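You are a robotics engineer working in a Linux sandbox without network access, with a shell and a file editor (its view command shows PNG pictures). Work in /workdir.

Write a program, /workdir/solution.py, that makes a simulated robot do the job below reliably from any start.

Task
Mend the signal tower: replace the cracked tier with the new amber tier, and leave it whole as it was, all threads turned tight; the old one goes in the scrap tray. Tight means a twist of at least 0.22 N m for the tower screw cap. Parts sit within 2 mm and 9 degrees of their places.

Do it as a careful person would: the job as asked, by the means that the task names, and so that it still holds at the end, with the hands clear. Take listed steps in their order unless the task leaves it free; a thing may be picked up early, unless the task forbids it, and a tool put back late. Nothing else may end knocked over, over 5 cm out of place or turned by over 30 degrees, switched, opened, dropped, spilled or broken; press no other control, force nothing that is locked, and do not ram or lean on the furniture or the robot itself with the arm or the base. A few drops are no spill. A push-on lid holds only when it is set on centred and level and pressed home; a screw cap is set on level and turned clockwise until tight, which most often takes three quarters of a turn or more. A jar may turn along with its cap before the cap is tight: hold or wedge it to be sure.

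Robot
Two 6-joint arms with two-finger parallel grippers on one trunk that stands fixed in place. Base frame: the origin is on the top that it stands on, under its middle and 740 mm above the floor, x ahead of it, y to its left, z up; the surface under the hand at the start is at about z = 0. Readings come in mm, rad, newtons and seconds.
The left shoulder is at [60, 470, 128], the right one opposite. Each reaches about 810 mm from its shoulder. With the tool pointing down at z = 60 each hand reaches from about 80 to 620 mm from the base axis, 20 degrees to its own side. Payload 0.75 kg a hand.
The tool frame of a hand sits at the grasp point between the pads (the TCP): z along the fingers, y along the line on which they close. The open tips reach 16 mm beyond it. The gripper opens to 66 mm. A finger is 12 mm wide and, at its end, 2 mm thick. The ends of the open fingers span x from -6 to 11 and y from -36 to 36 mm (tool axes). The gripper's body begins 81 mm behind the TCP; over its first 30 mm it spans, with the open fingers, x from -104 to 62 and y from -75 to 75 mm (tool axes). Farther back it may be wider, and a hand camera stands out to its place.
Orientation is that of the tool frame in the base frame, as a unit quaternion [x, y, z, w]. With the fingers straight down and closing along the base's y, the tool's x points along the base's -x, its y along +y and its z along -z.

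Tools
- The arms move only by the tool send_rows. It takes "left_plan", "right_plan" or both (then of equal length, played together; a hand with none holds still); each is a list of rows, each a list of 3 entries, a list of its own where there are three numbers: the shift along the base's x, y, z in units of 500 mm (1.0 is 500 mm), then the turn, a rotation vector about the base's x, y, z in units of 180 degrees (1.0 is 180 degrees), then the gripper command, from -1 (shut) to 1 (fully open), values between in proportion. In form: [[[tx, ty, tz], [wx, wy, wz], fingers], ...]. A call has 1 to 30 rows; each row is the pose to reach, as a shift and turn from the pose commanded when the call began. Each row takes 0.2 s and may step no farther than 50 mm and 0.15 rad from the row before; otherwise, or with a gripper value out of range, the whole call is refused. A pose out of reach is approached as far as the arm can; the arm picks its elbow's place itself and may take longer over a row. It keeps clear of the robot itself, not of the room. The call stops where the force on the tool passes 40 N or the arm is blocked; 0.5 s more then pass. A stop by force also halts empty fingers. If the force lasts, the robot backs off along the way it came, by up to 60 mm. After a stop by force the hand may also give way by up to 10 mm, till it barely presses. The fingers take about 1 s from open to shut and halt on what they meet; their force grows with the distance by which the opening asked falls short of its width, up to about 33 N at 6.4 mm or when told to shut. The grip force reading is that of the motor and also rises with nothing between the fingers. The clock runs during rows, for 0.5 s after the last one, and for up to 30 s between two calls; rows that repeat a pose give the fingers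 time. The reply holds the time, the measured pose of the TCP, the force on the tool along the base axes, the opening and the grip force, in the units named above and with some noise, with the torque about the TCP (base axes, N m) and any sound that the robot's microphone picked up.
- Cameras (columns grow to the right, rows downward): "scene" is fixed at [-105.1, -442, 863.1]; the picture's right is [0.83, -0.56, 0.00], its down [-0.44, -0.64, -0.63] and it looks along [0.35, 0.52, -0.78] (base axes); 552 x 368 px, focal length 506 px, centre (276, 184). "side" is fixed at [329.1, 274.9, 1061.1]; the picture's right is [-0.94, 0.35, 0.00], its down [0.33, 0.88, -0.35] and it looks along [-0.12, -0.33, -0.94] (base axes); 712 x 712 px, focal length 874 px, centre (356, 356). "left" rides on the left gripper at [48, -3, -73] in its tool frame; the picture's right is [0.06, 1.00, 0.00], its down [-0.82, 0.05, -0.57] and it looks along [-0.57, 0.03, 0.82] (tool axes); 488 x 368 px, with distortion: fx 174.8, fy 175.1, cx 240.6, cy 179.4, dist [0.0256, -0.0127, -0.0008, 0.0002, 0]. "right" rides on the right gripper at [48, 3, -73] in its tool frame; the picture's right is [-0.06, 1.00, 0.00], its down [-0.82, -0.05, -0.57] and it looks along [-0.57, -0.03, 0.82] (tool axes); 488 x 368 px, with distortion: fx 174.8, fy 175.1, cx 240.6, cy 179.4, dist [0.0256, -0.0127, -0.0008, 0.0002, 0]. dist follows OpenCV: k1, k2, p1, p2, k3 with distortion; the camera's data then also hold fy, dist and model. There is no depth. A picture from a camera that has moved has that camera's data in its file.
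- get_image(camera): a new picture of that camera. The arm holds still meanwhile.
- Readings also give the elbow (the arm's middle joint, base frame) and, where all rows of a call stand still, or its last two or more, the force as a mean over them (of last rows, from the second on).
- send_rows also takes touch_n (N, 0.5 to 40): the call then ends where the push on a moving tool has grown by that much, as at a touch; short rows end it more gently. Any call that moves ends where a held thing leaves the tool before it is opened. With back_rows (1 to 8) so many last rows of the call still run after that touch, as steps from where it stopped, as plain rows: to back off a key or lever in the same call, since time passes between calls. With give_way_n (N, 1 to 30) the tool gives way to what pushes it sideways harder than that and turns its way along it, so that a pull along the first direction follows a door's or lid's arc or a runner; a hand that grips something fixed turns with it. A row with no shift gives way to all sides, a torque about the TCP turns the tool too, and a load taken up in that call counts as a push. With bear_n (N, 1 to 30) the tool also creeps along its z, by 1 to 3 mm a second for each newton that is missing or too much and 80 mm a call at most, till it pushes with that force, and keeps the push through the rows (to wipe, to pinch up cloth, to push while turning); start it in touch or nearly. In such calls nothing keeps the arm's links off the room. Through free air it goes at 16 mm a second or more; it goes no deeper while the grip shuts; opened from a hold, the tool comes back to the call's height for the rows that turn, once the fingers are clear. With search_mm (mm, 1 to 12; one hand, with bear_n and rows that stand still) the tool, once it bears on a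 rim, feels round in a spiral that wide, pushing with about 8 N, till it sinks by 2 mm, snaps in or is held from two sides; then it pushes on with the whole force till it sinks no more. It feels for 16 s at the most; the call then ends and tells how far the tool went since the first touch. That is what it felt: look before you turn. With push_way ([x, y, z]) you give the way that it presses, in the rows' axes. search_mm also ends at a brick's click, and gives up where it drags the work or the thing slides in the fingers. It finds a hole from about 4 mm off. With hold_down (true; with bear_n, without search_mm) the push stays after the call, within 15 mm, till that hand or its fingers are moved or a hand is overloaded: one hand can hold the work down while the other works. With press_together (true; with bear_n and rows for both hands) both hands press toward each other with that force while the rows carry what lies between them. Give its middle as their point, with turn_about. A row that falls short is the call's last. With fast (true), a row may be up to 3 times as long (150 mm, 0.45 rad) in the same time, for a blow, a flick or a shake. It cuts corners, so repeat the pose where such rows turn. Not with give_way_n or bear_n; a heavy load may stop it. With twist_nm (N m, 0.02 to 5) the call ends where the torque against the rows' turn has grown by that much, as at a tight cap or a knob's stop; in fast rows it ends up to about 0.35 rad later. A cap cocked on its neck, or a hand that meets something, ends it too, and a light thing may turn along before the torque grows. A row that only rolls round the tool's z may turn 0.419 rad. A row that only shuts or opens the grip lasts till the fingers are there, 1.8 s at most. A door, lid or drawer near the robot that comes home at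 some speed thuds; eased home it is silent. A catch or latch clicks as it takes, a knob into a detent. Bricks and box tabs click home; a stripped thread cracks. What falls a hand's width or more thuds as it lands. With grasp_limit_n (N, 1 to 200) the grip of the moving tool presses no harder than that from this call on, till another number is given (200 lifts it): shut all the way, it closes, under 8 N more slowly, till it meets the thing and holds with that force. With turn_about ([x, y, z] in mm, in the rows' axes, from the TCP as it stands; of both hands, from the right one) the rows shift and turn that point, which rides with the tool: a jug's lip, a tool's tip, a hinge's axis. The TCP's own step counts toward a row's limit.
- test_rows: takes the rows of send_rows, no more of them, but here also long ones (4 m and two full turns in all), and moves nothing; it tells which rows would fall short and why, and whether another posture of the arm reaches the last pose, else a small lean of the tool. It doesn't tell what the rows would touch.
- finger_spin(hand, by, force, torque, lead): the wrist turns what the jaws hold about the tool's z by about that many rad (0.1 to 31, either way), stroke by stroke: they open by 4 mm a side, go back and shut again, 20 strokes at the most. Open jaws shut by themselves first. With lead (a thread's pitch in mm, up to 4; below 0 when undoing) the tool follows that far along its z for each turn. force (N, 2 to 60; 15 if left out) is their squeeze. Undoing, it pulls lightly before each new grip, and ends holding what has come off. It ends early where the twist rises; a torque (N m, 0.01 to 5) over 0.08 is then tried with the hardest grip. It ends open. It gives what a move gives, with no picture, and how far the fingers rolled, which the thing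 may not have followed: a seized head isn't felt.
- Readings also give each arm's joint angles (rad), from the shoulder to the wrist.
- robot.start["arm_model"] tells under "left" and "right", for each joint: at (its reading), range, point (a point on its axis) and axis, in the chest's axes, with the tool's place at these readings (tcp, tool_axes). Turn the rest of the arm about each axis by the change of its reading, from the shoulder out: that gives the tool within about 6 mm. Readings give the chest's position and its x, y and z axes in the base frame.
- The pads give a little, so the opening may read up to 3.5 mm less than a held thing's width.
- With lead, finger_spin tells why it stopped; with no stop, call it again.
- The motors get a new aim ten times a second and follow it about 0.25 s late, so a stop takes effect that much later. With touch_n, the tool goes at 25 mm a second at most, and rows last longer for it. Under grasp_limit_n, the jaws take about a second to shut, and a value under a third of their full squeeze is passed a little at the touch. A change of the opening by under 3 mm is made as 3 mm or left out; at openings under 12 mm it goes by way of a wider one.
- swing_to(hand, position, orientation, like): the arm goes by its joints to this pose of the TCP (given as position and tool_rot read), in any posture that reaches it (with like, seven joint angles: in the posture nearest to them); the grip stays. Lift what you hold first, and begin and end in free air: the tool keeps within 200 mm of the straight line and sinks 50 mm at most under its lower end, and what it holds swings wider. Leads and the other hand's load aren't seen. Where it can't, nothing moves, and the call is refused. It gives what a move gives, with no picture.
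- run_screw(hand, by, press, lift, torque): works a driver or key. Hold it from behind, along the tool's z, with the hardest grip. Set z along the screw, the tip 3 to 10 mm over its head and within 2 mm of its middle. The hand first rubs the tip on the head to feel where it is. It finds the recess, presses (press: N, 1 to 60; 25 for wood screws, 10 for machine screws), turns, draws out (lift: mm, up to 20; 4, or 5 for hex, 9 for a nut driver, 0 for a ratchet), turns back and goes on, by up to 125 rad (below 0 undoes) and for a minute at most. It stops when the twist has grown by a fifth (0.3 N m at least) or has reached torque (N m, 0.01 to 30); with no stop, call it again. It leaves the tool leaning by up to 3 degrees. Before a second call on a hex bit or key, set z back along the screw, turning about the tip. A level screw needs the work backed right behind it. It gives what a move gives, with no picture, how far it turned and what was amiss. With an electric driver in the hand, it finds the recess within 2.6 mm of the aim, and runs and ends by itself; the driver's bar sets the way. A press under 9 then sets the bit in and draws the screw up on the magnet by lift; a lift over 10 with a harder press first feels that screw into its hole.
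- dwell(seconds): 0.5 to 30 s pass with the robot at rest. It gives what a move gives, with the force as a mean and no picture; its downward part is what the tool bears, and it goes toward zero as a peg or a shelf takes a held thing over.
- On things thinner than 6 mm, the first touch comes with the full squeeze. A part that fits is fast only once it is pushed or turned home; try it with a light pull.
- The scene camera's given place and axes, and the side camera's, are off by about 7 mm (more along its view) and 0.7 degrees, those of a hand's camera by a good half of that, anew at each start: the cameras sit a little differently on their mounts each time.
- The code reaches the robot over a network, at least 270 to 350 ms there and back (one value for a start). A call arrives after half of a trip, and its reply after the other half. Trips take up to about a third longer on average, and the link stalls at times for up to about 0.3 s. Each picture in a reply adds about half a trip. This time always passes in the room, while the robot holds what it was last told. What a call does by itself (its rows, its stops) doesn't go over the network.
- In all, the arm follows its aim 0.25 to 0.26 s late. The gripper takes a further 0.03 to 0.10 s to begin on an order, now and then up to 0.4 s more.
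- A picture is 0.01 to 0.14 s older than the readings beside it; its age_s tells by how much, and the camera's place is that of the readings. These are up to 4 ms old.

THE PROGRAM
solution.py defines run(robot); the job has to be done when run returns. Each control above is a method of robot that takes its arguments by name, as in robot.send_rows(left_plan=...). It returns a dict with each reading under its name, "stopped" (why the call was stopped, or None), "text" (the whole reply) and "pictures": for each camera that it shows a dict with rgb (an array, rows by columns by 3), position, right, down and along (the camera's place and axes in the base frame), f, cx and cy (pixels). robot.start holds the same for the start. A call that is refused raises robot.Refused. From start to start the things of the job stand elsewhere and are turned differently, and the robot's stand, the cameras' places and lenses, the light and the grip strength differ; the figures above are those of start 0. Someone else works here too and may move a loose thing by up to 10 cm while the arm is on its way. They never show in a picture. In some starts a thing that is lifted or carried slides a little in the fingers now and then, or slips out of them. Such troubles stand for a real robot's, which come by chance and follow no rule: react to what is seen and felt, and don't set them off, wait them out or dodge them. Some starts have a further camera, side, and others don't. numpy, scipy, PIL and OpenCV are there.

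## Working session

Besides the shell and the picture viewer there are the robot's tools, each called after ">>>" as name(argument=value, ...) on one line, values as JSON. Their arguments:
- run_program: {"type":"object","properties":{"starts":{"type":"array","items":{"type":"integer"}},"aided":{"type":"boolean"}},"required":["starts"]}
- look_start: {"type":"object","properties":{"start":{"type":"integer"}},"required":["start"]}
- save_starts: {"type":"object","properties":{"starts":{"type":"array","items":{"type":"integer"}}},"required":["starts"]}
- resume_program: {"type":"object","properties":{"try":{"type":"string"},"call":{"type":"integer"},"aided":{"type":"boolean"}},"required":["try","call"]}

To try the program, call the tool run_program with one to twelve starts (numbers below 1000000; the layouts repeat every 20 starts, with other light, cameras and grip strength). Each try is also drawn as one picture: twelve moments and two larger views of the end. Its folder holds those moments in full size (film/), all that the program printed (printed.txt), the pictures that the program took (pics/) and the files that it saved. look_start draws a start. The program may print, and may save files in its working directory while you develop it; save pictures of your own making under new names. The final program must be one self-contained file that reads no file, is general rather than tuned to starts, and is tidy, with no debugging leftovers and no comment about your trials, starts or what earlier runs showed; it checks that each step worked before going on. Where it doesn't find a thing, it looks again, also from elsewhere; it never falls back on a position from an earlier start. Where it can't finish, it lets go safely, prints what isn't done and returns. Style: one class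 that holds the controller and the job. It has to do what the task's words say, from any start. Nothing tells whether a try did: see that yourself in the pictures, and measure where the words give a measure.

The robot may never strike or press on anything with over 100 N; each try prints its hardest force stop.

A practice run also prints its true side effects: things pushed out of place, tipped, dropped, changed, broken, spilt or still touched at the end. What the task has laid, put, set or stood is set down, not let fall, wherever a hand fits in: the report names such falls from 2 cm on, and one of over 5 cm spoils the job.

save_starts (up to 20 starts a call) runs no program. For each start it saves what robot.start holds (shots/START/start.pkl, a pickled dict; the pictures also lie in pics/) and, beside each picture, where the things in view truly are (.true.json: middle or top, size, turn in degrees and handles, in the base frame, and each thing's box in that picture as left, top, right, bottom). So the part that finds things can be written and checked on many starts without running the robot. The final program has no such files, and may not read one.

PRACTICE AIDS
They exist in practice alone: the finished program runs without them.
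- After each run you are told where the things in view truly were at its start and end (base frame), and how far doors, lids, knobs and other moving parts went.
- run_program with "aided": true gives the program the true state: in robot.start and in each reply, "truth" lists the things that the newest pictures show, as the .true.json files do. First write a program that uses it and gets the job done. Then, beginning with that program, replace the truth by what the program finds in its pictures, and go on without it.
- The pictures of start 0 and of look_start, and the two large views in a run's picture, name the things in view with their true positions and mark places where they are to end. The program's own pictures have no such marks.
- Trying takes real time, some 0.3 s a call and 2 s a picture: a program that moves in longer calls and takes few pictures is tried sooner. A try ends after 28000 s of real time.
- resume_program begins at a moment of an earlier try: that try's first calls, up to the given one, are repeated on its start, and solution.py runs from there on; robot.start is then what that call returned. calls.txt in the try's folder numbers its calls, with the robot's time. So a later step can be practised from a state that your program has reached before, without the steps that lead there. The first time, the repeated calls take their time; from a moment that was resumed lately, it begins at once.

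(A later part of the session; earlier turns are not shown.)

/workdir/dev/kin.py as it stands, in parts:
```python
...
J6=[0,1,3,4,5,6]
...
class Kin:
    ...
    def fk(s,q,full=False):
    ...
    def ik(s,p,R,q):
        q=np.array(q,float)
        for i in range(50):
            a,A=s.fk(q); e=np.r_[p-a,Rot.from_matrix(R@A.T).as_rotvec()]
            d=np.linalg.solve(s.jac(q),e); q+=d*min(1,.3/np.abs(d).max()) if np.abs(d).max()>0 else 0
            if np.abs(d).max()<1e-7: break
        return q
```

```bash
cd /workdir; cat runs/018_start9/out.txt | cut -c1-420; cat runs/018_start10/out.txt | cut -c1-900
```

```text
[[  60. -470.   80.]
 [  60. -470.  128.]] [-0.2, -0.2, 127.8]
1 swing 2.1 [223.3 397.7 327.8] yaw -0 z [-1.15  0.23] F [3.6, -3.7, 5.4] T [0.04, 0.17, 0.0] w 65.9 0.0 
    lag [-0.03  1.22 -0.32  0.27  0.24 -0.04]
2 swing 4.3 [292.1 -54.5 254.1] yaw 61 z [-0.6  -1.02] F [-7.8, -12.4, -6.4] T [-0.1, -0.01, -0.03] w 65.9 0.1 
    lag [-0.25  0.33  0.64  0.03  0.21  0.14]
195
{'stopped': None, 'text': 'every row is in reach', 'every row is in reach': ''}
200
{'stopped': None, 'text': 'every row is in reach', 'every row is in reach': ''}
205
{'stopped': None, 'text': 'every row is in reach', 'every row is in reach': ''}
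210
{'stopped': None, 'text': 'every row is in reach', 'every row is in reach': ''}
215
{'stopped': None, 'text': 'right hand would fall short: row 1 (row 1: the arm is stretched; short by 6.0 mm and 0.0 rad; no clear posture reaches the last pose from here; it does with the tool turned by [0.227, -0.122, 0.0] rad about the base axes)'}
220
{'stopped': None, 'text': 'right hand would fall short: row 1 (row 1: the arm is stretched; short by 11.0 mm and 0.0 rad; no clear posture reaches the last pose from here; it does with the tool turned by [0.227, -0.122, 0.0] rad about the base axes)'}
230
{'stopped': None, 'text': 'right hand would fall short: row 1 (row 1: the arm is stretched; short by 18.0 mm and 0.0 rad; no clear posture reaches the last pose from here; it does with the tool turned by [0.506, 0.14, 0.0] rad about the base axes)'}
3 move 9.2 [ 433.5 -156.8  227.5] yaw 40 err [ 0.44  0.16 -2.5 ] [-0.25  0.03  0.13] F [-11.5, -9.3, -6.4] T [-0.21, 0.14, 0.02] w 65.9 0.1 
  lag [ 0.17  0.26  0.92 -0.28  0.05 -0.42]
4 move 10.8 [ 469.8 -125.8  195.2] yaw 40 err [-1.57 -0.98  0.2 ] [ 0.03  0.25 -0.23] F [-13.9, -11.8, -6.0] T [0.12, -0.23, -0.02] w 65.9 0.0 
  lag [ 0.13 -0.52  2.2  -0.08 -0.55 -0.17]
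5 settle 12.0 [ 472.2 -124.   194.7] yaw 40 err [ 0.83  0.82 -0.3 ] [ 0.48 -0.31  0.13] F [1.5, 1.5, -0.1] T [0.03, 0.06, 0.04] w 65.9 0.1 
  lag [ 0.01  1.17  0.54  0.   -0.01  0.22]
   want [ 0.   0.   0.   0.  -0.5 -0.3] got [-0.01  0.18 -0.24 -0.02 -0.66 -0.38]
6 settle 13.2 [ 470.8 -125.2  198.6] yaw 40 err [-0.57 -0.38  3.6 ] [ 0.48 -0.31  0.13] F [-7.8, -5.8, -4.1] T [0.11, -0.22, -0.01] w 65.9 0.2 
  lag [ 0.02  0.64  0.65  0.03 -0.23 -0.01]
   want [0.   0.   0.   0.   0.35 0.  ] got [-0.   -0.35 -0.12  0.    0.48 -0.  ]
7 settle 14.4 [ 471.1 -124.8  190.6] yaw 40 err [-0.27  0.02 -4.4 ] [-0.16  0.43  0.13] F [-14.0, -11.1, -7.9] T [0.17, -0.21, 0.0] w 65.9 0.1 
  lag [ 0.04  0.23  0.86  0.01 -0.02 -0.  ]
   want [0.   0.41 0.   0.   0.   0.  ] got [ 0.02  0.81  0.08 -0.01  0.09  0.01]
8 settle 15.7 [ 472.3 -124.4  191.8] yaw 40 err [ 0.93  0.42 -3.2 ] [-0.04  0.11  0.13] F [-7.2, -4.7, -6.0] T [0.19, -0.1, -0.01] w 65.9 0.1 
  lag [ 0.02  1.31  1.65 -0.1  -0.6  -0.05]
   want [ 0.    0.   -0.88  0.    0.44  0.  ] got [-0.01  0.26 -0.74 -0.12  0.15 -0.04]
9 settle 16.9 [ 472.3 -124.4  191.8] yaw 40 err [ 0.93  0.42 -3.2 ] [-0.04  0.11  0.13] F [-6.6, -5.8, -5.4] T [0.16, -0.1, 0.03] w 65.9 0.1 
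  lag [ 0.02  1.05  2.2   0.02 -1.03 -0.01]
   want [ 0.    0.   -0.65  0.    0.63  0.  ] got [0. 0. 0. 0. 0. 0.]
10 settle 18.1 [ 472.  -124.6  195.3] yaw 40 err [0.63 0.22 0.3 ] [ 0.15 -0.07  0.13] F [-7.7, -5.8, -6.0] T [0.2, -0.15, 0.02] w 65.9 0.0 
  lag [ 0.02  0.98  1.75  0.06 -0.77 -0.01]
   want [ 0.    0.   -0.65  0.    0.63  0.  ] got [-0.01 -0.07 -0.57  0.03  0.39  0.  ]
[ 39.95  44.39  27.27   0.07 108.25  -0.21]
11 settle 19.3 [ 472.2 -125.1  200.3] yaw 40 err [ 0.83 -0.28  0.3 ] [ 0.26 -0.39 -0.01] F [7.2, 5.2, 3.4] T [-0.1, 0.24, 0.04] w 65.9 0.1 
  lag [ 0.01  1.33  1.06 -0.1  -0.34  0.08]
   want [ 0.    0.   -0.91  0.    0.69  0.  ] got [-0.01  0.28 -1.55 -0.12  0.94  0.1 ]
12 settle 20.6 [ 471.4 -125.8  192.2] yaw 40 err [ 0.03 -0.98 -7.8 ] [-0.41  0.46 -0.01] F [2.1, 1.8, 0.9] T [-0.02, -0.07, 0.04] w 65.9 0.0 
  lag [ 0.01  1.03  1.47 -0.32 -0.78 -0.01]
   want [0.   0.   0.25 0.25 0.   0.  ] got [-0.01 -0.02  1.67  0.03 -0.57 -0.  ]
13 settle 21.9 [ 471.6 -124.2  196.4] yaw 40 err [ 0.23  0.62 -3.6 ] [0.36 0.01 0.13] F [-0.9, 0.4, -1.8] T [0.03, -0.11, 0.01] w 65.9 0.0 
  lag [ 0.03  0.81  2.65 -0.15 -1.4  -0.05]
   want [ 0.    0.   -1.55  0.25  0.68  0.  ] got [ 0.   -0.24 -0.4   0.32 -0.2  -0.04]
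14 settle 23.1 [ 471.6 -124.3  196.4] yaw 40 err [ 0.23  0.52 -3.6 ] [0.36 0.01 0.13] F [3.6, 2.1, 0.1] T [0.06, -0.15, 0.01] w 65.9 0.1 
  lag [ 0.02  1.01  2.62 -0.03 -1.38 -0.02]
   want [ 0.    0.   -0.69  0.    0.55  0.  ] got [-0.01 -0.04  0.08 -0.   -0.04 -0.01]
15 settle 24.3 [ 470.8 -124.8  200. ] yaw 40 err [-0.57  0.02  0.  ] [0.36 0.01 0.13] F [-6.0, -5.2, -5.3] T [0.14, -0.2, -0.02] w 65.9 0.0 
  lag [ 0.04  1.26  1.65 -0.03 -0.54  0.01]
   want [ 0.    0.   -0.69  0.    0.54  0.  ] got [ 0.01  0.21 -1.12  0.    0.91  0.02]
[ 39.94  44.58  25.95   0.3  109.29  -0.15]
16 move 25.6 [ 471.3 -125.9  207.3] yaw 40 err [-0.07 -1.08  2.3 ] [ 0.23 -0.28 -0.27] F [-5.5, -4.9, -2.2] T [0.07, 0.04, 0.01] w 65.9 0.0 
  lag [-0.18 -1.17  3.64  0.14 -1.73 -0.12]
17 settle 26.8 [ 471.8 -125.4  207.1] yaw 40 err [ 0.43 -0.58  2.1 ] [ 0.26 -0.39 -0.27] F [-11.2, -9.6, -5.6] T [0.14, -0.21, -0.01] w 65.9 0.0 
  lag [ 0.04  1.02 -0.47 -0.5   0.59 -0.01]
   want [ 0.    0.    0.51  0.25 -0.41  0.  ] got [ 0.02  0.25 -0.43 -0.04  0.08  0.01]
18 settle 28.2 [ 470.9 -123.9  204.1] yaw 40 err [-0.47  0.92 -0.9 ] [ 0.58  0.09 -0.23] F [-1.7, -0.2, 0.0] T [-0.07, 0.01, 0.0] w 65.9 0.0 
  lag [ 0.    0.41  1.05  0.01 -0.29  0.15]
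   want [ 0.    0.    0.46  0.25 -0.25  0.  ] got [-0.02 -0.36  1.31  0.59 -0.79  0.16]
19 settle 29.4 [ 471.3 -124.6  209.4] yaw 40 err [-0.07  0.22  4.4 ] [ 0.63 -0.38  0.24] F [-10.2, -8.1, -5.0] T [0.2, -0.14, 0.02] w 65.9 0.1 
  lag [ 0.04  1.48 -0.84  0.2   0.78  0.07]
   want [ 0.    0.    0.   -0.33  0.   -0.35] got [ 0.01  0.71 -2.46 -0.28  1.37 -0.55]
20 settle 30.6 [ 471.3 -124.7  207.4] yaw 40 err [-0.07  0.12  2.4 ] [ 0.29 -0.14 -0.23] F [-10.5, -8.4, -4.8] T [0.13, -0.2, 0.0] w 65.9 0.0 
  lag [ 0.05  1.33 -1.16 -0.14  0.95 -0.14]
   want [ 0.    0.    0.93  0.   -0.34  0.3 ] got [ 0.03  0.56 -0.68 -0.11  0.52  0.46]
21 settle 31.8 [ 471.4 -124.1  206.4] yaw 40 err [0.03 0.72 1.4 ] [ 0.44 -0.21 -0.01] F [0.0, -0.6, 2.8] T [-0.17, 0.12, -0.05] w 65.9 0.1 
  lag [ 0.04  0.21  0.76  0.04 -0.29  0.34]
   want [ 0.    0.    0.5   0.   -0.25 -0.3 ] got [ 0.02 -0.56  1.29  0.07 -0.88 -0.17]
22 settle 33.0 [ 470.3 -127.   206.1] yaw 40 err [-1.07 -2.18  1.1 ] [-0.44  0.21 -0.12] F [-10.4, -8.2, -4.9] T [0.19, -0.16, 0.02] w 65.9 0.0 
  lag [ 0.01  1.04 -0.57 -0.03  0.51 -0.08]
   want [ 0.    0.    0.32 -0.25  0.    0.  ] got [-0.01  0.27 -0.45 -0.45  1.07 -0.07]
[ 39.97  47.07  19.93  -0.22 113.49  -0.04]
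23 move 34.2 [ 472.1 -124.6  185.5] yaw 40 err [ 0.73  0.22 -9.5 ] [-0.64  0.74 -0.23] F [16.4, 12.2, 5.4] T [-0.2, 0.13, 0.0] w 65.9 0.0 
  lag [-0.13  2.84  0.03 -0.24  0.2   0.16]
24 settle 35.4 [ 471.4 -125.1  196.5] yaw 40 err [ 0.03 -0.28  1.5 ] [-0.19  0.18  0.13] F [-5.6, -4.9, -5.2] T [0.19, -0.16, -0.02] w 65.9 0.1 
  lag [ 0.04  1.08  2.26 -0.08 -0.92  0.2 ]
   want [ 0.    0.   -1.93  0.    1.27 -0.3 ] got [ 0.02  0.14 -2.47 -0.02  1.61 -0.36]
25 settle 36.6 [ 471.7 -124.7  195.1] yaw 40 err [0.33 0.12 0.1 ] [-0.19  0.18  0.13] F [4.2, 5.6, 5.2] T [-0.15, 0.18, -0.01] w 65.9 0.0 
  lag [ 0.04  0.95  0.01 -0.06  0.15  0.  ]
   want [ 0.    0.    0.27  0.   -0.25  0.  ] got [ 0.01  0.    0.28  0.   -0.28  0.01]
[ 40.    45.09  25.99  -0.03 109.22  -0.19]
[[  60. -470.   80.]
 [  60. -470.  128.]] [-0.0, 0.0, 128.2]
1 swing 1.4 [225.  399.5 326.8] yaw 0 z [-0.57  0.34] F [5.3, -1.9, 3.8] T [0.0, -0.23, -0.01] w 65.9 0.1 
    lag [-0.39  1.01  0.01 -0.1  -0.36 -0.43]
2 swing 3.1 [ 114.2 -106.1  248.3] yaw 81 z [-0.4 -2. ] F [2.0, 8.2, 3.6] T [-0.16, -0.06, -0.03] w 65.9 0.1 
    lag [-0.39  1.9  -0.08  0.1   0.22  0.25]
3 move 4.8 [119.1 -49.5 239.3] yaw 82 err [-0.9  0.5 -0.7] [-0.08  0.09  0.34] F [-1.6, -10.3, -5.1] T [0.22, 0.07, -0.04] w 65.9 0.1 
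  lag [-0.3   0.23  0.65  0.23 -0.14  0.06]
240 1
{'stopped': None, 'text': 'every row is in reach', 'every row is in reach': ''}
240 -1
{'stopped': None, 'text': 'every row is in reach', 'every row is in reach': ''}
195 1
{'stopped': None, 'text': 'every row is in reach', 'every row is in reach': ''}
195 -1
{'stopped': None, 'text': 'every row is in reach', 'every row is in reach': ''}
117 1
{'stopped': None, 'text': 'every row is in reach', 'every row is in reach': ''}
117 -1
{'stopped': None, 'text': 'every row is in reach', 'every row is in reach': ''}
6 move 14.0 [330.6 151.2 248.3] yaw -140 err [ 0.6  1.2 -1.7] [ 0.4  -0.23  0.07] F [-8.0, 5.3, -1.9] T [0.09, -0.14, 0.19] w 65.9 0.1 
  lag [-0.18  0.06  0.84 -0.58 -0.26  0.24]
```

```bash
cd /workdir; cat > dev/an13.py <<'E'
import pickle,sys,numpy as np
sys.path.insert(0,'dev')
from kin import *
np.set_printoptions(precision=2,suppress=True,linewidth=200)
h='right'
log=pickle.load(open('runs/018_start9/log.pkl','rb'))
S=pickle.load(open('shots/9/start.pkl','rb')); K=Kin(S,h)
for tag,r in log[2:]:
    qr=np.array(r[h+'_joint angles'])[J6]; p=np.array(r[h+'_position'],float); R=Rot.from_quat(r[h+'_tool_rot']).as_matrix()
    q=K.ik(p,R,qr); a,A=K.fk(qr)
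    print(np.degrees(qr[[1,2,4]]),np.degrees((q-qr)[[1,2,4]]),'cmd',np.degrees(K.ik(*r['cmd'][h],q)-qr)[[1,2,4]],'fk',a-p,np.degrees(Rot.from_matrix(A@R.T).as_rotvec()),r[h+'_tool_rot'])
for s in range(6):
    S=pickle.load(open(f'shots/{s}/start.pkl','rb'))
    for h in ('left','right'):
        K=Kin(S,h); p,R,P,A=K.fk(np.zeros(6),True); print(s,h,P[1:].round(1).tolist(),p,np.degrees(Rot.from_matrix(R).as_rotvec()))
print(log[3][1]['text'])
E
python3 dev/an13.py
```

```text
[ 28.42  49.39 102.39] [-0.04 -0.02  0.1 ] cmd [-0.3  -0.94  0.04] fk [ 0.25  0.28 -0.42] [-0.05 -0.1  -0.02] [-0.343, 0.939, -0.002, -0.001]
[ 43.49  29.11 107.72] [ 0.06 -0.24  0.09] cmd [ 0.59 -2.44  0.64] fk [ 0.15 -0.51 -0.59] [ 0.01  0.12 -0.03] [-0.34, 0.94, 0.001, -0.002]
[ 43.37  29.28 106.8 ] [ 0.36 -0.66  0.34] cmd [-0.81 -1.19  0.36] fk [ 0.09 -0.84  0.13] [ 0.03 -0.04 -0.14] [-0.343, 0.939, 0.003, 0.004]
[ 43.49  28.3  107.77] [-0.1   0.19 -0.15] cmd [-0.74 -0.46  0.07] fk [ 0.4  -0.56  0.01] [-0.04  0.05 -0.14] [-0.343, 0.939, 0.003, 0.004]
[ 44.18  28.59 107.72] [ 0.02 -0.01 -0.01] cmd [-0.21 -0.87  0.01] fk [ 0.45 -0.66  0.14] [ 0.    0.   -0.14] [-0.343, 0.939, 0.0, -0.004]
[ 44.52  27.67 107.89] [-0.06  0.17 -0.03] cmd [-1.37 -1.49  0.57] fk [ 0.55 -0.23  0.28] [ 0.1  -0.02 -0.16] [-0.343, 0.939, 0.0, -0.001]
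[ 44.52  27.67 107.89] [-0.06  0.17 -0.03] cmd [-1.11 -2.04  1.  ] fk [ 0.55 -0.23  0.28] [ 0.1  -0.02 -0.16] [-0.343, 0.939, 0.0, -0.001]
[ 44.58  26.87 108.4 ] [-0.18  0.39 -0.16] cmd [-1.17 -1.36  0.61] fk [ 0.66 -0.19  0.23] [ 0.06 -0.02 -0.16] [-0.343, 0.939, 0.001, 0.001]
[ 44.58  25.9  109.09] [ 0.1  -0.18  0.09] cmd [-1.23 -1.24  0.44] fk [ 0.19 -0.4   0.06] [ 0.05  0.02 -0.05] [-0.342, 0.94, 0.001, 0.004]
[ 44.52  27.67 108.4 ] [ 0.14 -0.28  0.21] cmd [-0.89 -1.76  0.99] fk [ 0.31 -0.27 -0.11] [ 0.06 -0.04 -0.05] [-0.342, 0.94, -0.002, -0.005]
[ 44.58  26.7  108.58] [-0.15  0.29 -0.16] cmd [-0.97 -2.36  1.24] fk [ 0.47 -0.33 -0.01] [-0.03  0.01 -0.1 ] [-0.343, 0.939, 0.003, 0.001]
[ 44.58  26.7  108.58] [-0.2   0.37 -0.2 ] cmd [-1.2  -2.25  1.18] fk [ 0.47 -0.23 -0.01] [-0.03  0.01 -0.1 ] [-0.343, 0.939, 0.003, 0.001]
[ 44.69  25.78 109.38] [-0.11  0.17 -0.09] cmd [-1.36 -1.48  0.44] fk [ 0.48 -0.4  -0.15] [-0.03  0.01 -0.1 ] [-0.343, 0.939, 0.003, 0.001]
[ 46.12  21.72 111.9 ] [ 0.08 -0.35  0.22] cmd [ 1.25 -4.    1.95] fk [ 0.35 -0.22 -0.94] [-0.02  0.04 -0.08] [-0.34, 0.941, 0.001, 0.003]
[ 46.41  21.03 112.13] [ 0.04 -0.1   0.07] cmd [-0.97  0.37 -0.52] fk [ 0.33 -0.32 -0.09] [ 0.05  0.02 -0.08] [-0.34, 0.941, 0.001, 0.004]
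[ 46.29  21.89 111.61] [-0.2   0.35 -0.2 ] cmd [-0.61 -0.69  0.09] fk [ 0.42 -0.32 -0.18] [-0.05  0.02 -0.04] [-0.34, 0.94, 0.005, 0.001]
[ 46.52  20.4  112.41] [ 0.28 -0.62  0.36] cmd [-1.2   0.22 -0.41] fk [ 0.3  -0.36 -0.41] [ 0.03  0.   -0.02] [-0.344, 0.939, 0.004, 0.005]
[ 46.98  19.71 112.87] [ 0.38 -0.62  0.43] cmd [-0.95  0.54 -0.52] fk [ 0.56 -0.53  0.61] [ 0.14 -0.13 -0.05] [-0.34, 0.94, 0.002, 0.002]
[ 46.93  20.11 112.59] [-0.12  0.27 -0.17] cmd [-0.33 -0.49  0.12] fk [ 0.72 -0.91  0.22] [-0.05 -0.02  0.02] [-0.342, 0.94, 0.003, 0.003]
[ 46.98  20.   113.5 ] [ 0.09 -0.07 -0.02] cmd [-0.94  0.5  -0.53] fk [ 0.26 -0.75  0.53] [ 0.04  0.02 -0.01] [-0.341, 0.94, -0.003, -0.003]
[ 44.98  28.19 107.89] [-0.03 -0.    0.01] cmd [-2.87 -0.03 -0.19] fk [-0.09  0.18 -0.28] [-0.01  0.02  0.05] [-0.34, 0.94, -0.003, -0.008]
[ 45.21  25.5  109.61] [-0.12  0.22 -0.1 ] cmd [-1.2  -2.04  0.82] fk [ 0.3  -0.07 -0.07] [-0.06 -0.05 -0.06] [-0.343, 0.939, -0.001, -0.002]
[ 45.09  25.9  109.21] [-0.01  0.1   0.02] cmd [-0.95  0.09 -0.13] fk [0.18 0.17 0.42] [ 0.09 -0.07 -0.02] [-0.343, 0.939, -0.001, -0.002]
0 left [[60.0, 470.0, 128.0], [119.6, 470.0, 428.1], [119.6, 470.0, 628.0], [119.6, 470.0, 728.0], [119.5, 470.0, 832.8]] [119.44 470.   927.74] [ 0.01 -0.04 -0.05]
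0 right [[60.0, -470.0, 128.0], [119.6, -470.0, 428.0], [119.6, -470.0, 628.0], [119.5, -470.0, 728.0], [119.4, -470.0, 832.7]] [ 119.29 -470.05  927.69] [ 0.01 -0.05  0.05]
1 left [[60.0, 470.0, 128.0], [119.6, 470.0, 428.0], [119.6, 470.0, 628.0], [119.6, 470.0, 727.9], [119.7, 470.0, 832.7]] [119.64 470.05 927.65] [-0.   -0.04 -0.06]
1 right [[60.0, -470.0, 128.0], [119.5, -470.0, 428.1], [119.6, -470.1, 628.1], [119.6, -470.1, 728.1], [119.7, -470.0, 832.8]] [ 119.58 -470.01  927.81] [-0.   -0.05  0.05]
2 left [[60.0, 470.0, 128.0], [119.6, 470.0, 428.0], [119.5, 470.0, 628.0], [119.6, 470.0, 728.0], [119.6, 470.0, 832.8]] [119.51 470.03 927.82] [ 0.   -0.04 -0.06]
2 right [[60.0, -470.0, 128.0], [119.5, -470.0, 428.0], [119.6, -470.0, 628.1], [119.6, -470.0, 728.1], [119.6, -469.9, 832.8]] [ 119.45 -469.93  927.78] [-0.01 -0.05  0.04]
3 left [[60.0, 470.0, 128.0], [119.6, 470.0, 428.0], [119.6, 470.0, 628.0], [119.6, 470.0, 728.1], [119.6, 470.0, 832.8]] [119.54 469.99 927.76] [-0.01 -0.04 -0.05]
3 right [[60.0, -470.0, 128.0], [119.6, -470.0, 428.0], [119.6, -470.0, 628.0], [119.6, -470.0, 728.0], [119.7, -470.0, 832.7]] [ 119.59 -469.96  927.68] [ 0.   -0.03  0.04]
4 left [[60.0, 470.0, 128.0], [119.6, 470.0, 428.0], [119.5, 470.0, 628.0], [119.6, 470.0, 728.0], [119.7, 470.0, 832.7]] [119.55 469.97 927.7 ] [-0.   -0.05 -0.03]
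4 right [[60.0, -470.0, 128.0], [119.6, -470.0, 428.1], [119.7, -470.0, 628.0], [119.6, -470.0, 728.1], [119.7, -470.0, 832.8]] [ 119.67 -470.04  927.8 ] [-0.   -0.05  0.04]
5 left [[60.0, 470.0, 128.0], [119.6, 470.0, 428.1], [119.6, 470.0, 628.1], [119.6, 470.0, 728.1], [119.7, 470.0, 832.8]] [119.64 469.98 927.78] [-0.   -0.05 -0.05]
5 right [[60.0, -470.0, 128.0], [119.6, -470.0, 428.1], [119.7, -470.0, 628.0], [119.7, -470.0, 728.0], [119.8, -470.0, 832.7]] [ 119.74 -470.04  927.74] [-0.   -0.03  0.04]
time: 10.8
left_position: [222.9, 398.0, 327.6]
left_tool_rot: [0.001, 1.0, 0.002, -0.01]
left_contact_force: [4.7, -2.8, 6.0]
left_wrist_torque: [0.02, 0.17, 0.03]
left_grip_width: 65.9
left_gripper_force: 0.0
left_joint angles: [0.41, -0.52, 0.0, 1.719, 0.005, 1.963, 0.408]
left_elbow: [-28.9, 508.9, 417.9]
right_position: [469.8, -125.8, 195.2]
right_tool_rot: [-0.34, 0.94, 0.001, -0.002]
right_contact_force: [-13.9, -11.8, -6.0]
right_wrist_torque: [0.12, -0.23, -0.02]
right_grip_width: 65.9
right_gripper_force: 0.0
right_joint angles: [0.696, 0.759, 0.0, 0.508, 0.005, 1.88, 0.003]
right_elbow: [250.8, -310.0, 305.0]
right joints allow a turn about the tool's z of: [2.967, -2.967]
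chest position: [-0.2, -0.2, 127.8]
chest axes: [[1.0, 0.0, 0.0], [0.0, 1.0, 0.0], [0.0, 0.0, 1.0]]
```

```bash
cd /workdir; ls; ls dev; wc -l dev/*.py | tail -50; cat dev/kin.py dev/ctl.py dev/vis.py
```

```text
dev
pics
runs
shots
solution.py
start0
a.png
an1.py
an10.py
an11.py
an12.py
an13.py
an2.py
an3.py
an4.py
an4b.py
an5.py
an6.py
an7.py
an8.py
an9.py
b.png
base.py
cal.pkl
cal2.pkl
ctl.py
e1.py
e10.py
e11.py
e12.py
e13.py
e2.py
e3.py
e4.py
e5.py
e6.py
e7.py
e8.py
e9.py
fit.py
kin.py
lay.py
m_left_0.png
m_left_1.png
m_right_0.png
m_right_1.png
m_scene_0.png
m_scene_1.png
m_side_0.png
m_side_1.png
mk.sh
model0.py
mont.py
res.sh
sheet.py
show.sh
t1.png
t2.png
t3.png
t5.png
truth.py
vis.py
zoom.py
   15 dev/an1.py
   25 dev/an10.py
   37 dev/an11.py
   34 dev/an12.py
   16 dev/an13.py
   20 dev/an2.py
   30 dev/an3.py
   35 dev/an4.py
   35 dev/an4b.py
   44 dev/an5.py
   22 dev/an6.py
   15 dev/an7.py
    7 dev/an8.py
   20 dev/an9.py
   37 dev/base.py
  100 dev/ctl.py
   25 dev/e1.py
   18 dev/e10.py
   24 dev/e11.py
   11 dev/e12.py
   28 dev/e13.py
   41 dev/e2.py
   15 dev/e3.py
   22 dev/e4.py
   20 dev/e5.py
   20 dev/e6.py
   15 dev/e7.py
   21 dev/e8.py
   11 dev/e9.py
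  115 dev/fit.py
   34 dev/kin.py
   20 dev/lay.py
    1 dev/model0.py
   12 dev/mont.py
   13 dev/sheet.py
    6 dev/truth.py
   22 dev/vis.py
    9 dev/zoom.py
  995 total
import numpy as np
from scipy.spatial.transform import Rotation as Rot
J6=[0,1,3,4,5,6]
def rod(w):
    t=np.linalg.norm(w)
    if t<1e-12: return np.eye(3)
    k=w/t; K=np.array([[0,-k[2],k[1]],[k[2],0,-k[0]],[-k[1],k[0],0]])
    return np.eye(3)+np.sin(t)*K+(1-np.cos(t))*K@K
class Kin:
    def __init__(s,start,h):
        m=start['arm_model'][h]
        s.at=np.array(m['at'])[J6]; s.pt=np.array(m['point'])[J6]+np.array([0,0,128.]); s.ax=np.array(m['axis'])[J6]
        s.ax/=np.linalg.norm(s.ax,axis=1)[:,None]
        s.tcp=np.array(m['tcp'])+[0,0,128.]; s.R=Rot.from_matrix(np.array(m['tool_axes']).T).as_matrix()
        s.rng=np.array(m['range'])[J6]
    def fk(s,q,full=False):
        R=np.eye(3); t=np.zeros(3); P=[];A=[]
        for j in range(6):
            P.append(R@s.pt[j]+t); A.append(R@s.ax[j])
            E=rod(s.ax[j]*(q[j]-s.at[j]))
            t=t+R@(s.pt[j]-E@s.pt[j]); R=R@E
        p=R@s.tcp+t
        if full: return p,R@s.R,np.array(P),np.array(A)
        return p,R@s.R
    def jac(s,q):
        p,R,P,A=s.fk(q,True)
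        return np.vstack([np.cross(A,p-P).T,A.T])
    def ik(s,p,R,q):
        q=np.array(q,float)
        for i in range(50):
            a,A=s.fk(q); e=np.r_[p-a,Rot.from_matrix(R@A.T).as_rotvec()]
            d=np.linalg.solve(s.jac(q),e); q+=d*min(1,.3/np.abs(d).max()) if np.abs(d).max()>0 else 0
            if np.abs(d).max()<1e-7: break
        return q
import pickle, time
import numpy as np
from types import SimpleNamespace as NS
np.set_printoptions(precision=2, suppress=True, linewidth=200)
DOWN = np.diag([-1., 1., -1.])
def rz(a): return Rot.from_euler('z', a, degrees=True).as_matrix()
def ry(a): return Rot.from_euler('y', a, degrees=True).as_matrix()
def rx(a): return Rot.from_euler('x', a, degrees=True).as_matrix()
def rv(R): return Rot.from_matrix(R).as_rotvec()
FR = np.radians([.15, .8, .45, .1, .25, .15])
class Dev:
    def __init__(s, robot, off, model):
        s.r = robot; s.last = robot.start; s.log = []; s.out = open('out.txt', 'w')
        s.K = {h: Kin({'arm_model': model}, h) for h in ('left', 'right')}
        s.off = {h: np.radians(off.get(h, [0]*6)) for h in s.K}
        s.band = {h: np.radians([[-.1, .1, .05, -.1, -.15, -.3], [.12, 2.15, .7, .15, .25, .3]]) for h in s.K}; s.cmd = {h: s.read(h) for h in s.K}; s.g = {h: 1. for h in s.K}
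    def say(s, *a): print(*a, file=s.out, flush=True)
    def q(s, h):
        return s.K[h].ik(np.array(s.last[h+'_position'], float), Rot.from_quat(s.last[h+'_tool_rot']).as_matrix(), np.array(s.last[h+'_joint angles'])[J6])
    def pose(s, h): return s.K[h].fk(s.q(h)+s.off[h])
    def note(s, tag, rep, h=None, goal=None):
        if 'right_position' in rep: s.last = rep
        s.log.append((tag, rep))
        if h:
            p, R = s.pose(h)
            e = f'err {p-goal[0]} {np.degrees(rv(R@goal[1].T))}' if goal else f'z {np.degrees(R[:2,2])}'
            s.say(len(s.log), tag, rep['time'], p.round(1), 'yaw %.0f' % np.degrees(np.arctan2(-R[1,0], -R[0,0])), e, 'F', rep[h+'_contact_force'], 'T', rep[h+'_wrist_torque'], 'w', rep[h+'_grip_width'], rep[h+'_gripper_force'], (rep['stopped'] or '').split('): ')[-1])
            extra = [l for l in rep['text'].split('\n') if not l.startswith(('left', 'right', 'chest', 'time', 'stop'))]
            if extra: s.say('    ', extra)
        return rep
    def truth(s, *names):
        s.say('    ', [(t['name'], t['centre'], t['yaw'], t['tilt']) for t in s.log[-1][1].get('truth', []) if t['name'].startswith(names) and 'centre' in t])
    def read(s, h): return np.array(s.last[h+'_position'], float), Rot.from_quat(s.last[h+'_tool_rot']).as_matrix()
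    def swing(s, h, p, R):
        s.note('swing', s.r.swing_to(hand=h, position=list(map(float, p)), orientation=list(Rot.from_matrix(R).as_quat())), h)
        s.cmd[h] = (np.array(p, float), R); s.say('    lag', np.degrees(s.lagof(h)))
    def lagof(s, h):
        q = s.q(h); return q-s.K[h].ik(*s.cmd[h], q)
    def send(s, h, poses, tag, goal=None, **kw):
        p0, R0 = s.cmd[h]
        rep = s.r.send_rows(**{h+'_plan': [[list((p-p0)/500), list(rv(R@R0.T)/np.pi), s.g[h]] for p, R in poses]}, **kw)
        s.note(tag, rep, h, goal)
        s.cmd[h] = s.read(h) if 'now the measured one' in rep['text'] else poses[-1]
        s.say('  lag', np.degrees(s.lagof(h)))
        rep['cmd'] = dict(s.cmd)
        return rep
    def move(s, h, p=None, R=None, g=None, step=20, turn=.11, hold=1, tag='move', learn=True, **kw):
        K = s.K[h]; q = s.q(h); c, C = s.pose(h); lag = s.lagof(h); lo, hi = s.band[h]
        p = c if p is None else np.array(p, float); R = C if R is None else R
        if g is not None: s.g[h] = g
        d = p-c; w = rv(R@C.T)
        n = int(max(1, np.ceil(np.linalg.norm(d)/step), np.ceil(np.linalg.norm(w)/turn)))
        poses = []; run = np.zeros(6)
        for i in range(1, n+1):
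            qk = K.ik(c+d*i/n, rod(w*i/n)@C, q+s.off[h])-s.off[h]
            dq = qk-q; run = np.where(dq*run > 0, run+dq, dq)
            lag = np.where(dq > 0, np.maximum(lag-8*dq, np.minimum(lo, lag)), np.minimum(lag-8*dq, np.maximum(hi, lag))); q = qk
            poses.append(K.fk(q-lag))
        rep = s.send(h, poses+[poses[-1]]*hold, tag, (p, R), **kw)
        if learn and not rep['stopped']:
            lag = s.lagof(h)
            lo[run > .02] += .5*(lag-lo)[run > .02]; hi[run < -.02] += .5*(lag-hi)[run < -.02]
        return rep
    def settle(s, h, p, R, n=6, tol=(.5, .5, 1.2, .009, .009, .015), **kw):
        import itertools
        K = s.K[h]; tol = np.array(tol); lo, hi = s.band[h]
        STEP = np.radians([.15, .3, .25, .25, .25, .3]); NOISE = np.radians([.05, .1, .08, .08, .08, .15])
        c, C = s.pose(h)
        if np.linalg.norm(p-c) > 5 or np.linalg.norm(rv(R@C.T)) > .04: s.move(h, p, R, **kw)
        for i in range(n):
            q = s.q(h); c, C = s.pose(h); e = np.r_[p-c, rv(R@C.T)]/tol; J = K.jac(q+s.off[h])/tol[:, None]
            if e@e < 2: break
            best = (e@e, None)
            for m in itertools.product([False, True], repeat=6):
                m = np.array(m)
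                if not m.any(): continue
                d = np.zeros(6); x = np.linalg.lstsq(J[:, m], e, rcond=None)[0]
                d[m] = np.sign(x)*np.maximum(abs(x), STEP[m])
                cost = ((e-J@d)**2).sum()+((J*NOISE)[:, m]**2).sum()
                if cost < best[0]: best = (cost, d)
            d = best[1]
            if d is None: break
            lag = np.where(d > 0, lo, np.where(d < 0, hi, (lo+hi)/2))
            s.send(h, [K.fk(q+d-lag)]*2, 'settle', (p, R))
            got = s.q(h)-q
            s.say('   want', np.degrees(d), 'got', np.degrees(got))
            stuck = abs(got) < STEP/4
            lo += np.where(d > 0, np.where(stuck, -STEP/2, .3*(got-d)), 0); hi += np.where(d < 0, np.where(stuck, STEP/2, .3*(got-d)), 0)
    def raw(s, h, rows, tag='raw', **kw):
        p0, R0 = s.cmd[h]
        return s.send(h, [(p0+a, rod(np.radians(b))@R0) for a, b in rows], tag, **kw)
    def grip(s, h, g, **kw):
        s.g[h] = g; return s.raw(h, [([0]*3, [0]*3)]*2, 'grip', **kw)
    def pic(s, cam, tag='pic'):
        return s.note(tag, s.r.get_image(camera=cam))
    def save(s):
        pickle.dump(s.log, open('log.pkl', 'wb'))
    def roll(s, h, deg, dz=0, per=15, **kw):
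        R = s.cmd[h][1]; n = int(np.ceil(abs(deg)/per))
        return s.raw(h, [(-R[:, 2]*dz*i/n, -R[:, 2]*deg*i/n) for i in range(1, n+1)], **kw)
import numpy as np, cv2
from scipy.spatial.transform import Rotation as Rot
from scipy.optimize import least_squares
class Cam:
    def __init__(s,p):
        s.rgb=p['rgb']; s.f=p['f']; s.fy=p.get('fy',p['f']); s.cx=p['cx']; s.cy=p['cy']
        s.d=np.array(p.get('dist',[0]*5),float)
        s.R=Rot.from_matrix(np.array([p['right'],p['down'],p['along']]).T).as_matrix(); s.p=np.array(p['position'],float)
        s.R0=s.R.copy(); s.p0=s.p.copy()
        s.img=cv2.GaussianBlur(s.rgb.astype(np.float32),(0,0),.6)
    def proj(s,X,R=None,p=None):
        R=s.R if R is None else R; p=s.p if p is None else p
        c=(X-p)@R; z=np.maximum(c[...,2],1e-3); x=c[...,0]/z; y=c[...,1]/z; r2=np.minimum(x*x+y*y,4); k1,k2,p1,p2,k3=s.d
        g=1+k1*r2+k2*r2*r2+k3*r2**3
        return np.stack([s.f*(x*g+2*p1*x*y+p2*(r2+2*x*x))+s.cx-.5, s.fy*(y*g+p1*(r2+2*y*y)+2*p2*x*y)+s.cy-.5],-1)
    def ray(s,uv):
        uv=np.array(uv,float).reshape(-1,1,2)+.5
        n=cv2.undistortPoints(uv,np.array([[s.f,0,s.cx],[0,s.fy,s.cy],[0,0,1]]),s.d).reshape(-1,2)
        d=np.c_[n,np.ones(len(n))]@s.R.T
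        return d/np.linalg.norm(d,axis=1)[:,None]
    def plane(s,uv,z):
        d=s.ray(uv); return s.p+d*((z-s.p[2])/d[:,2])[:,None]
```

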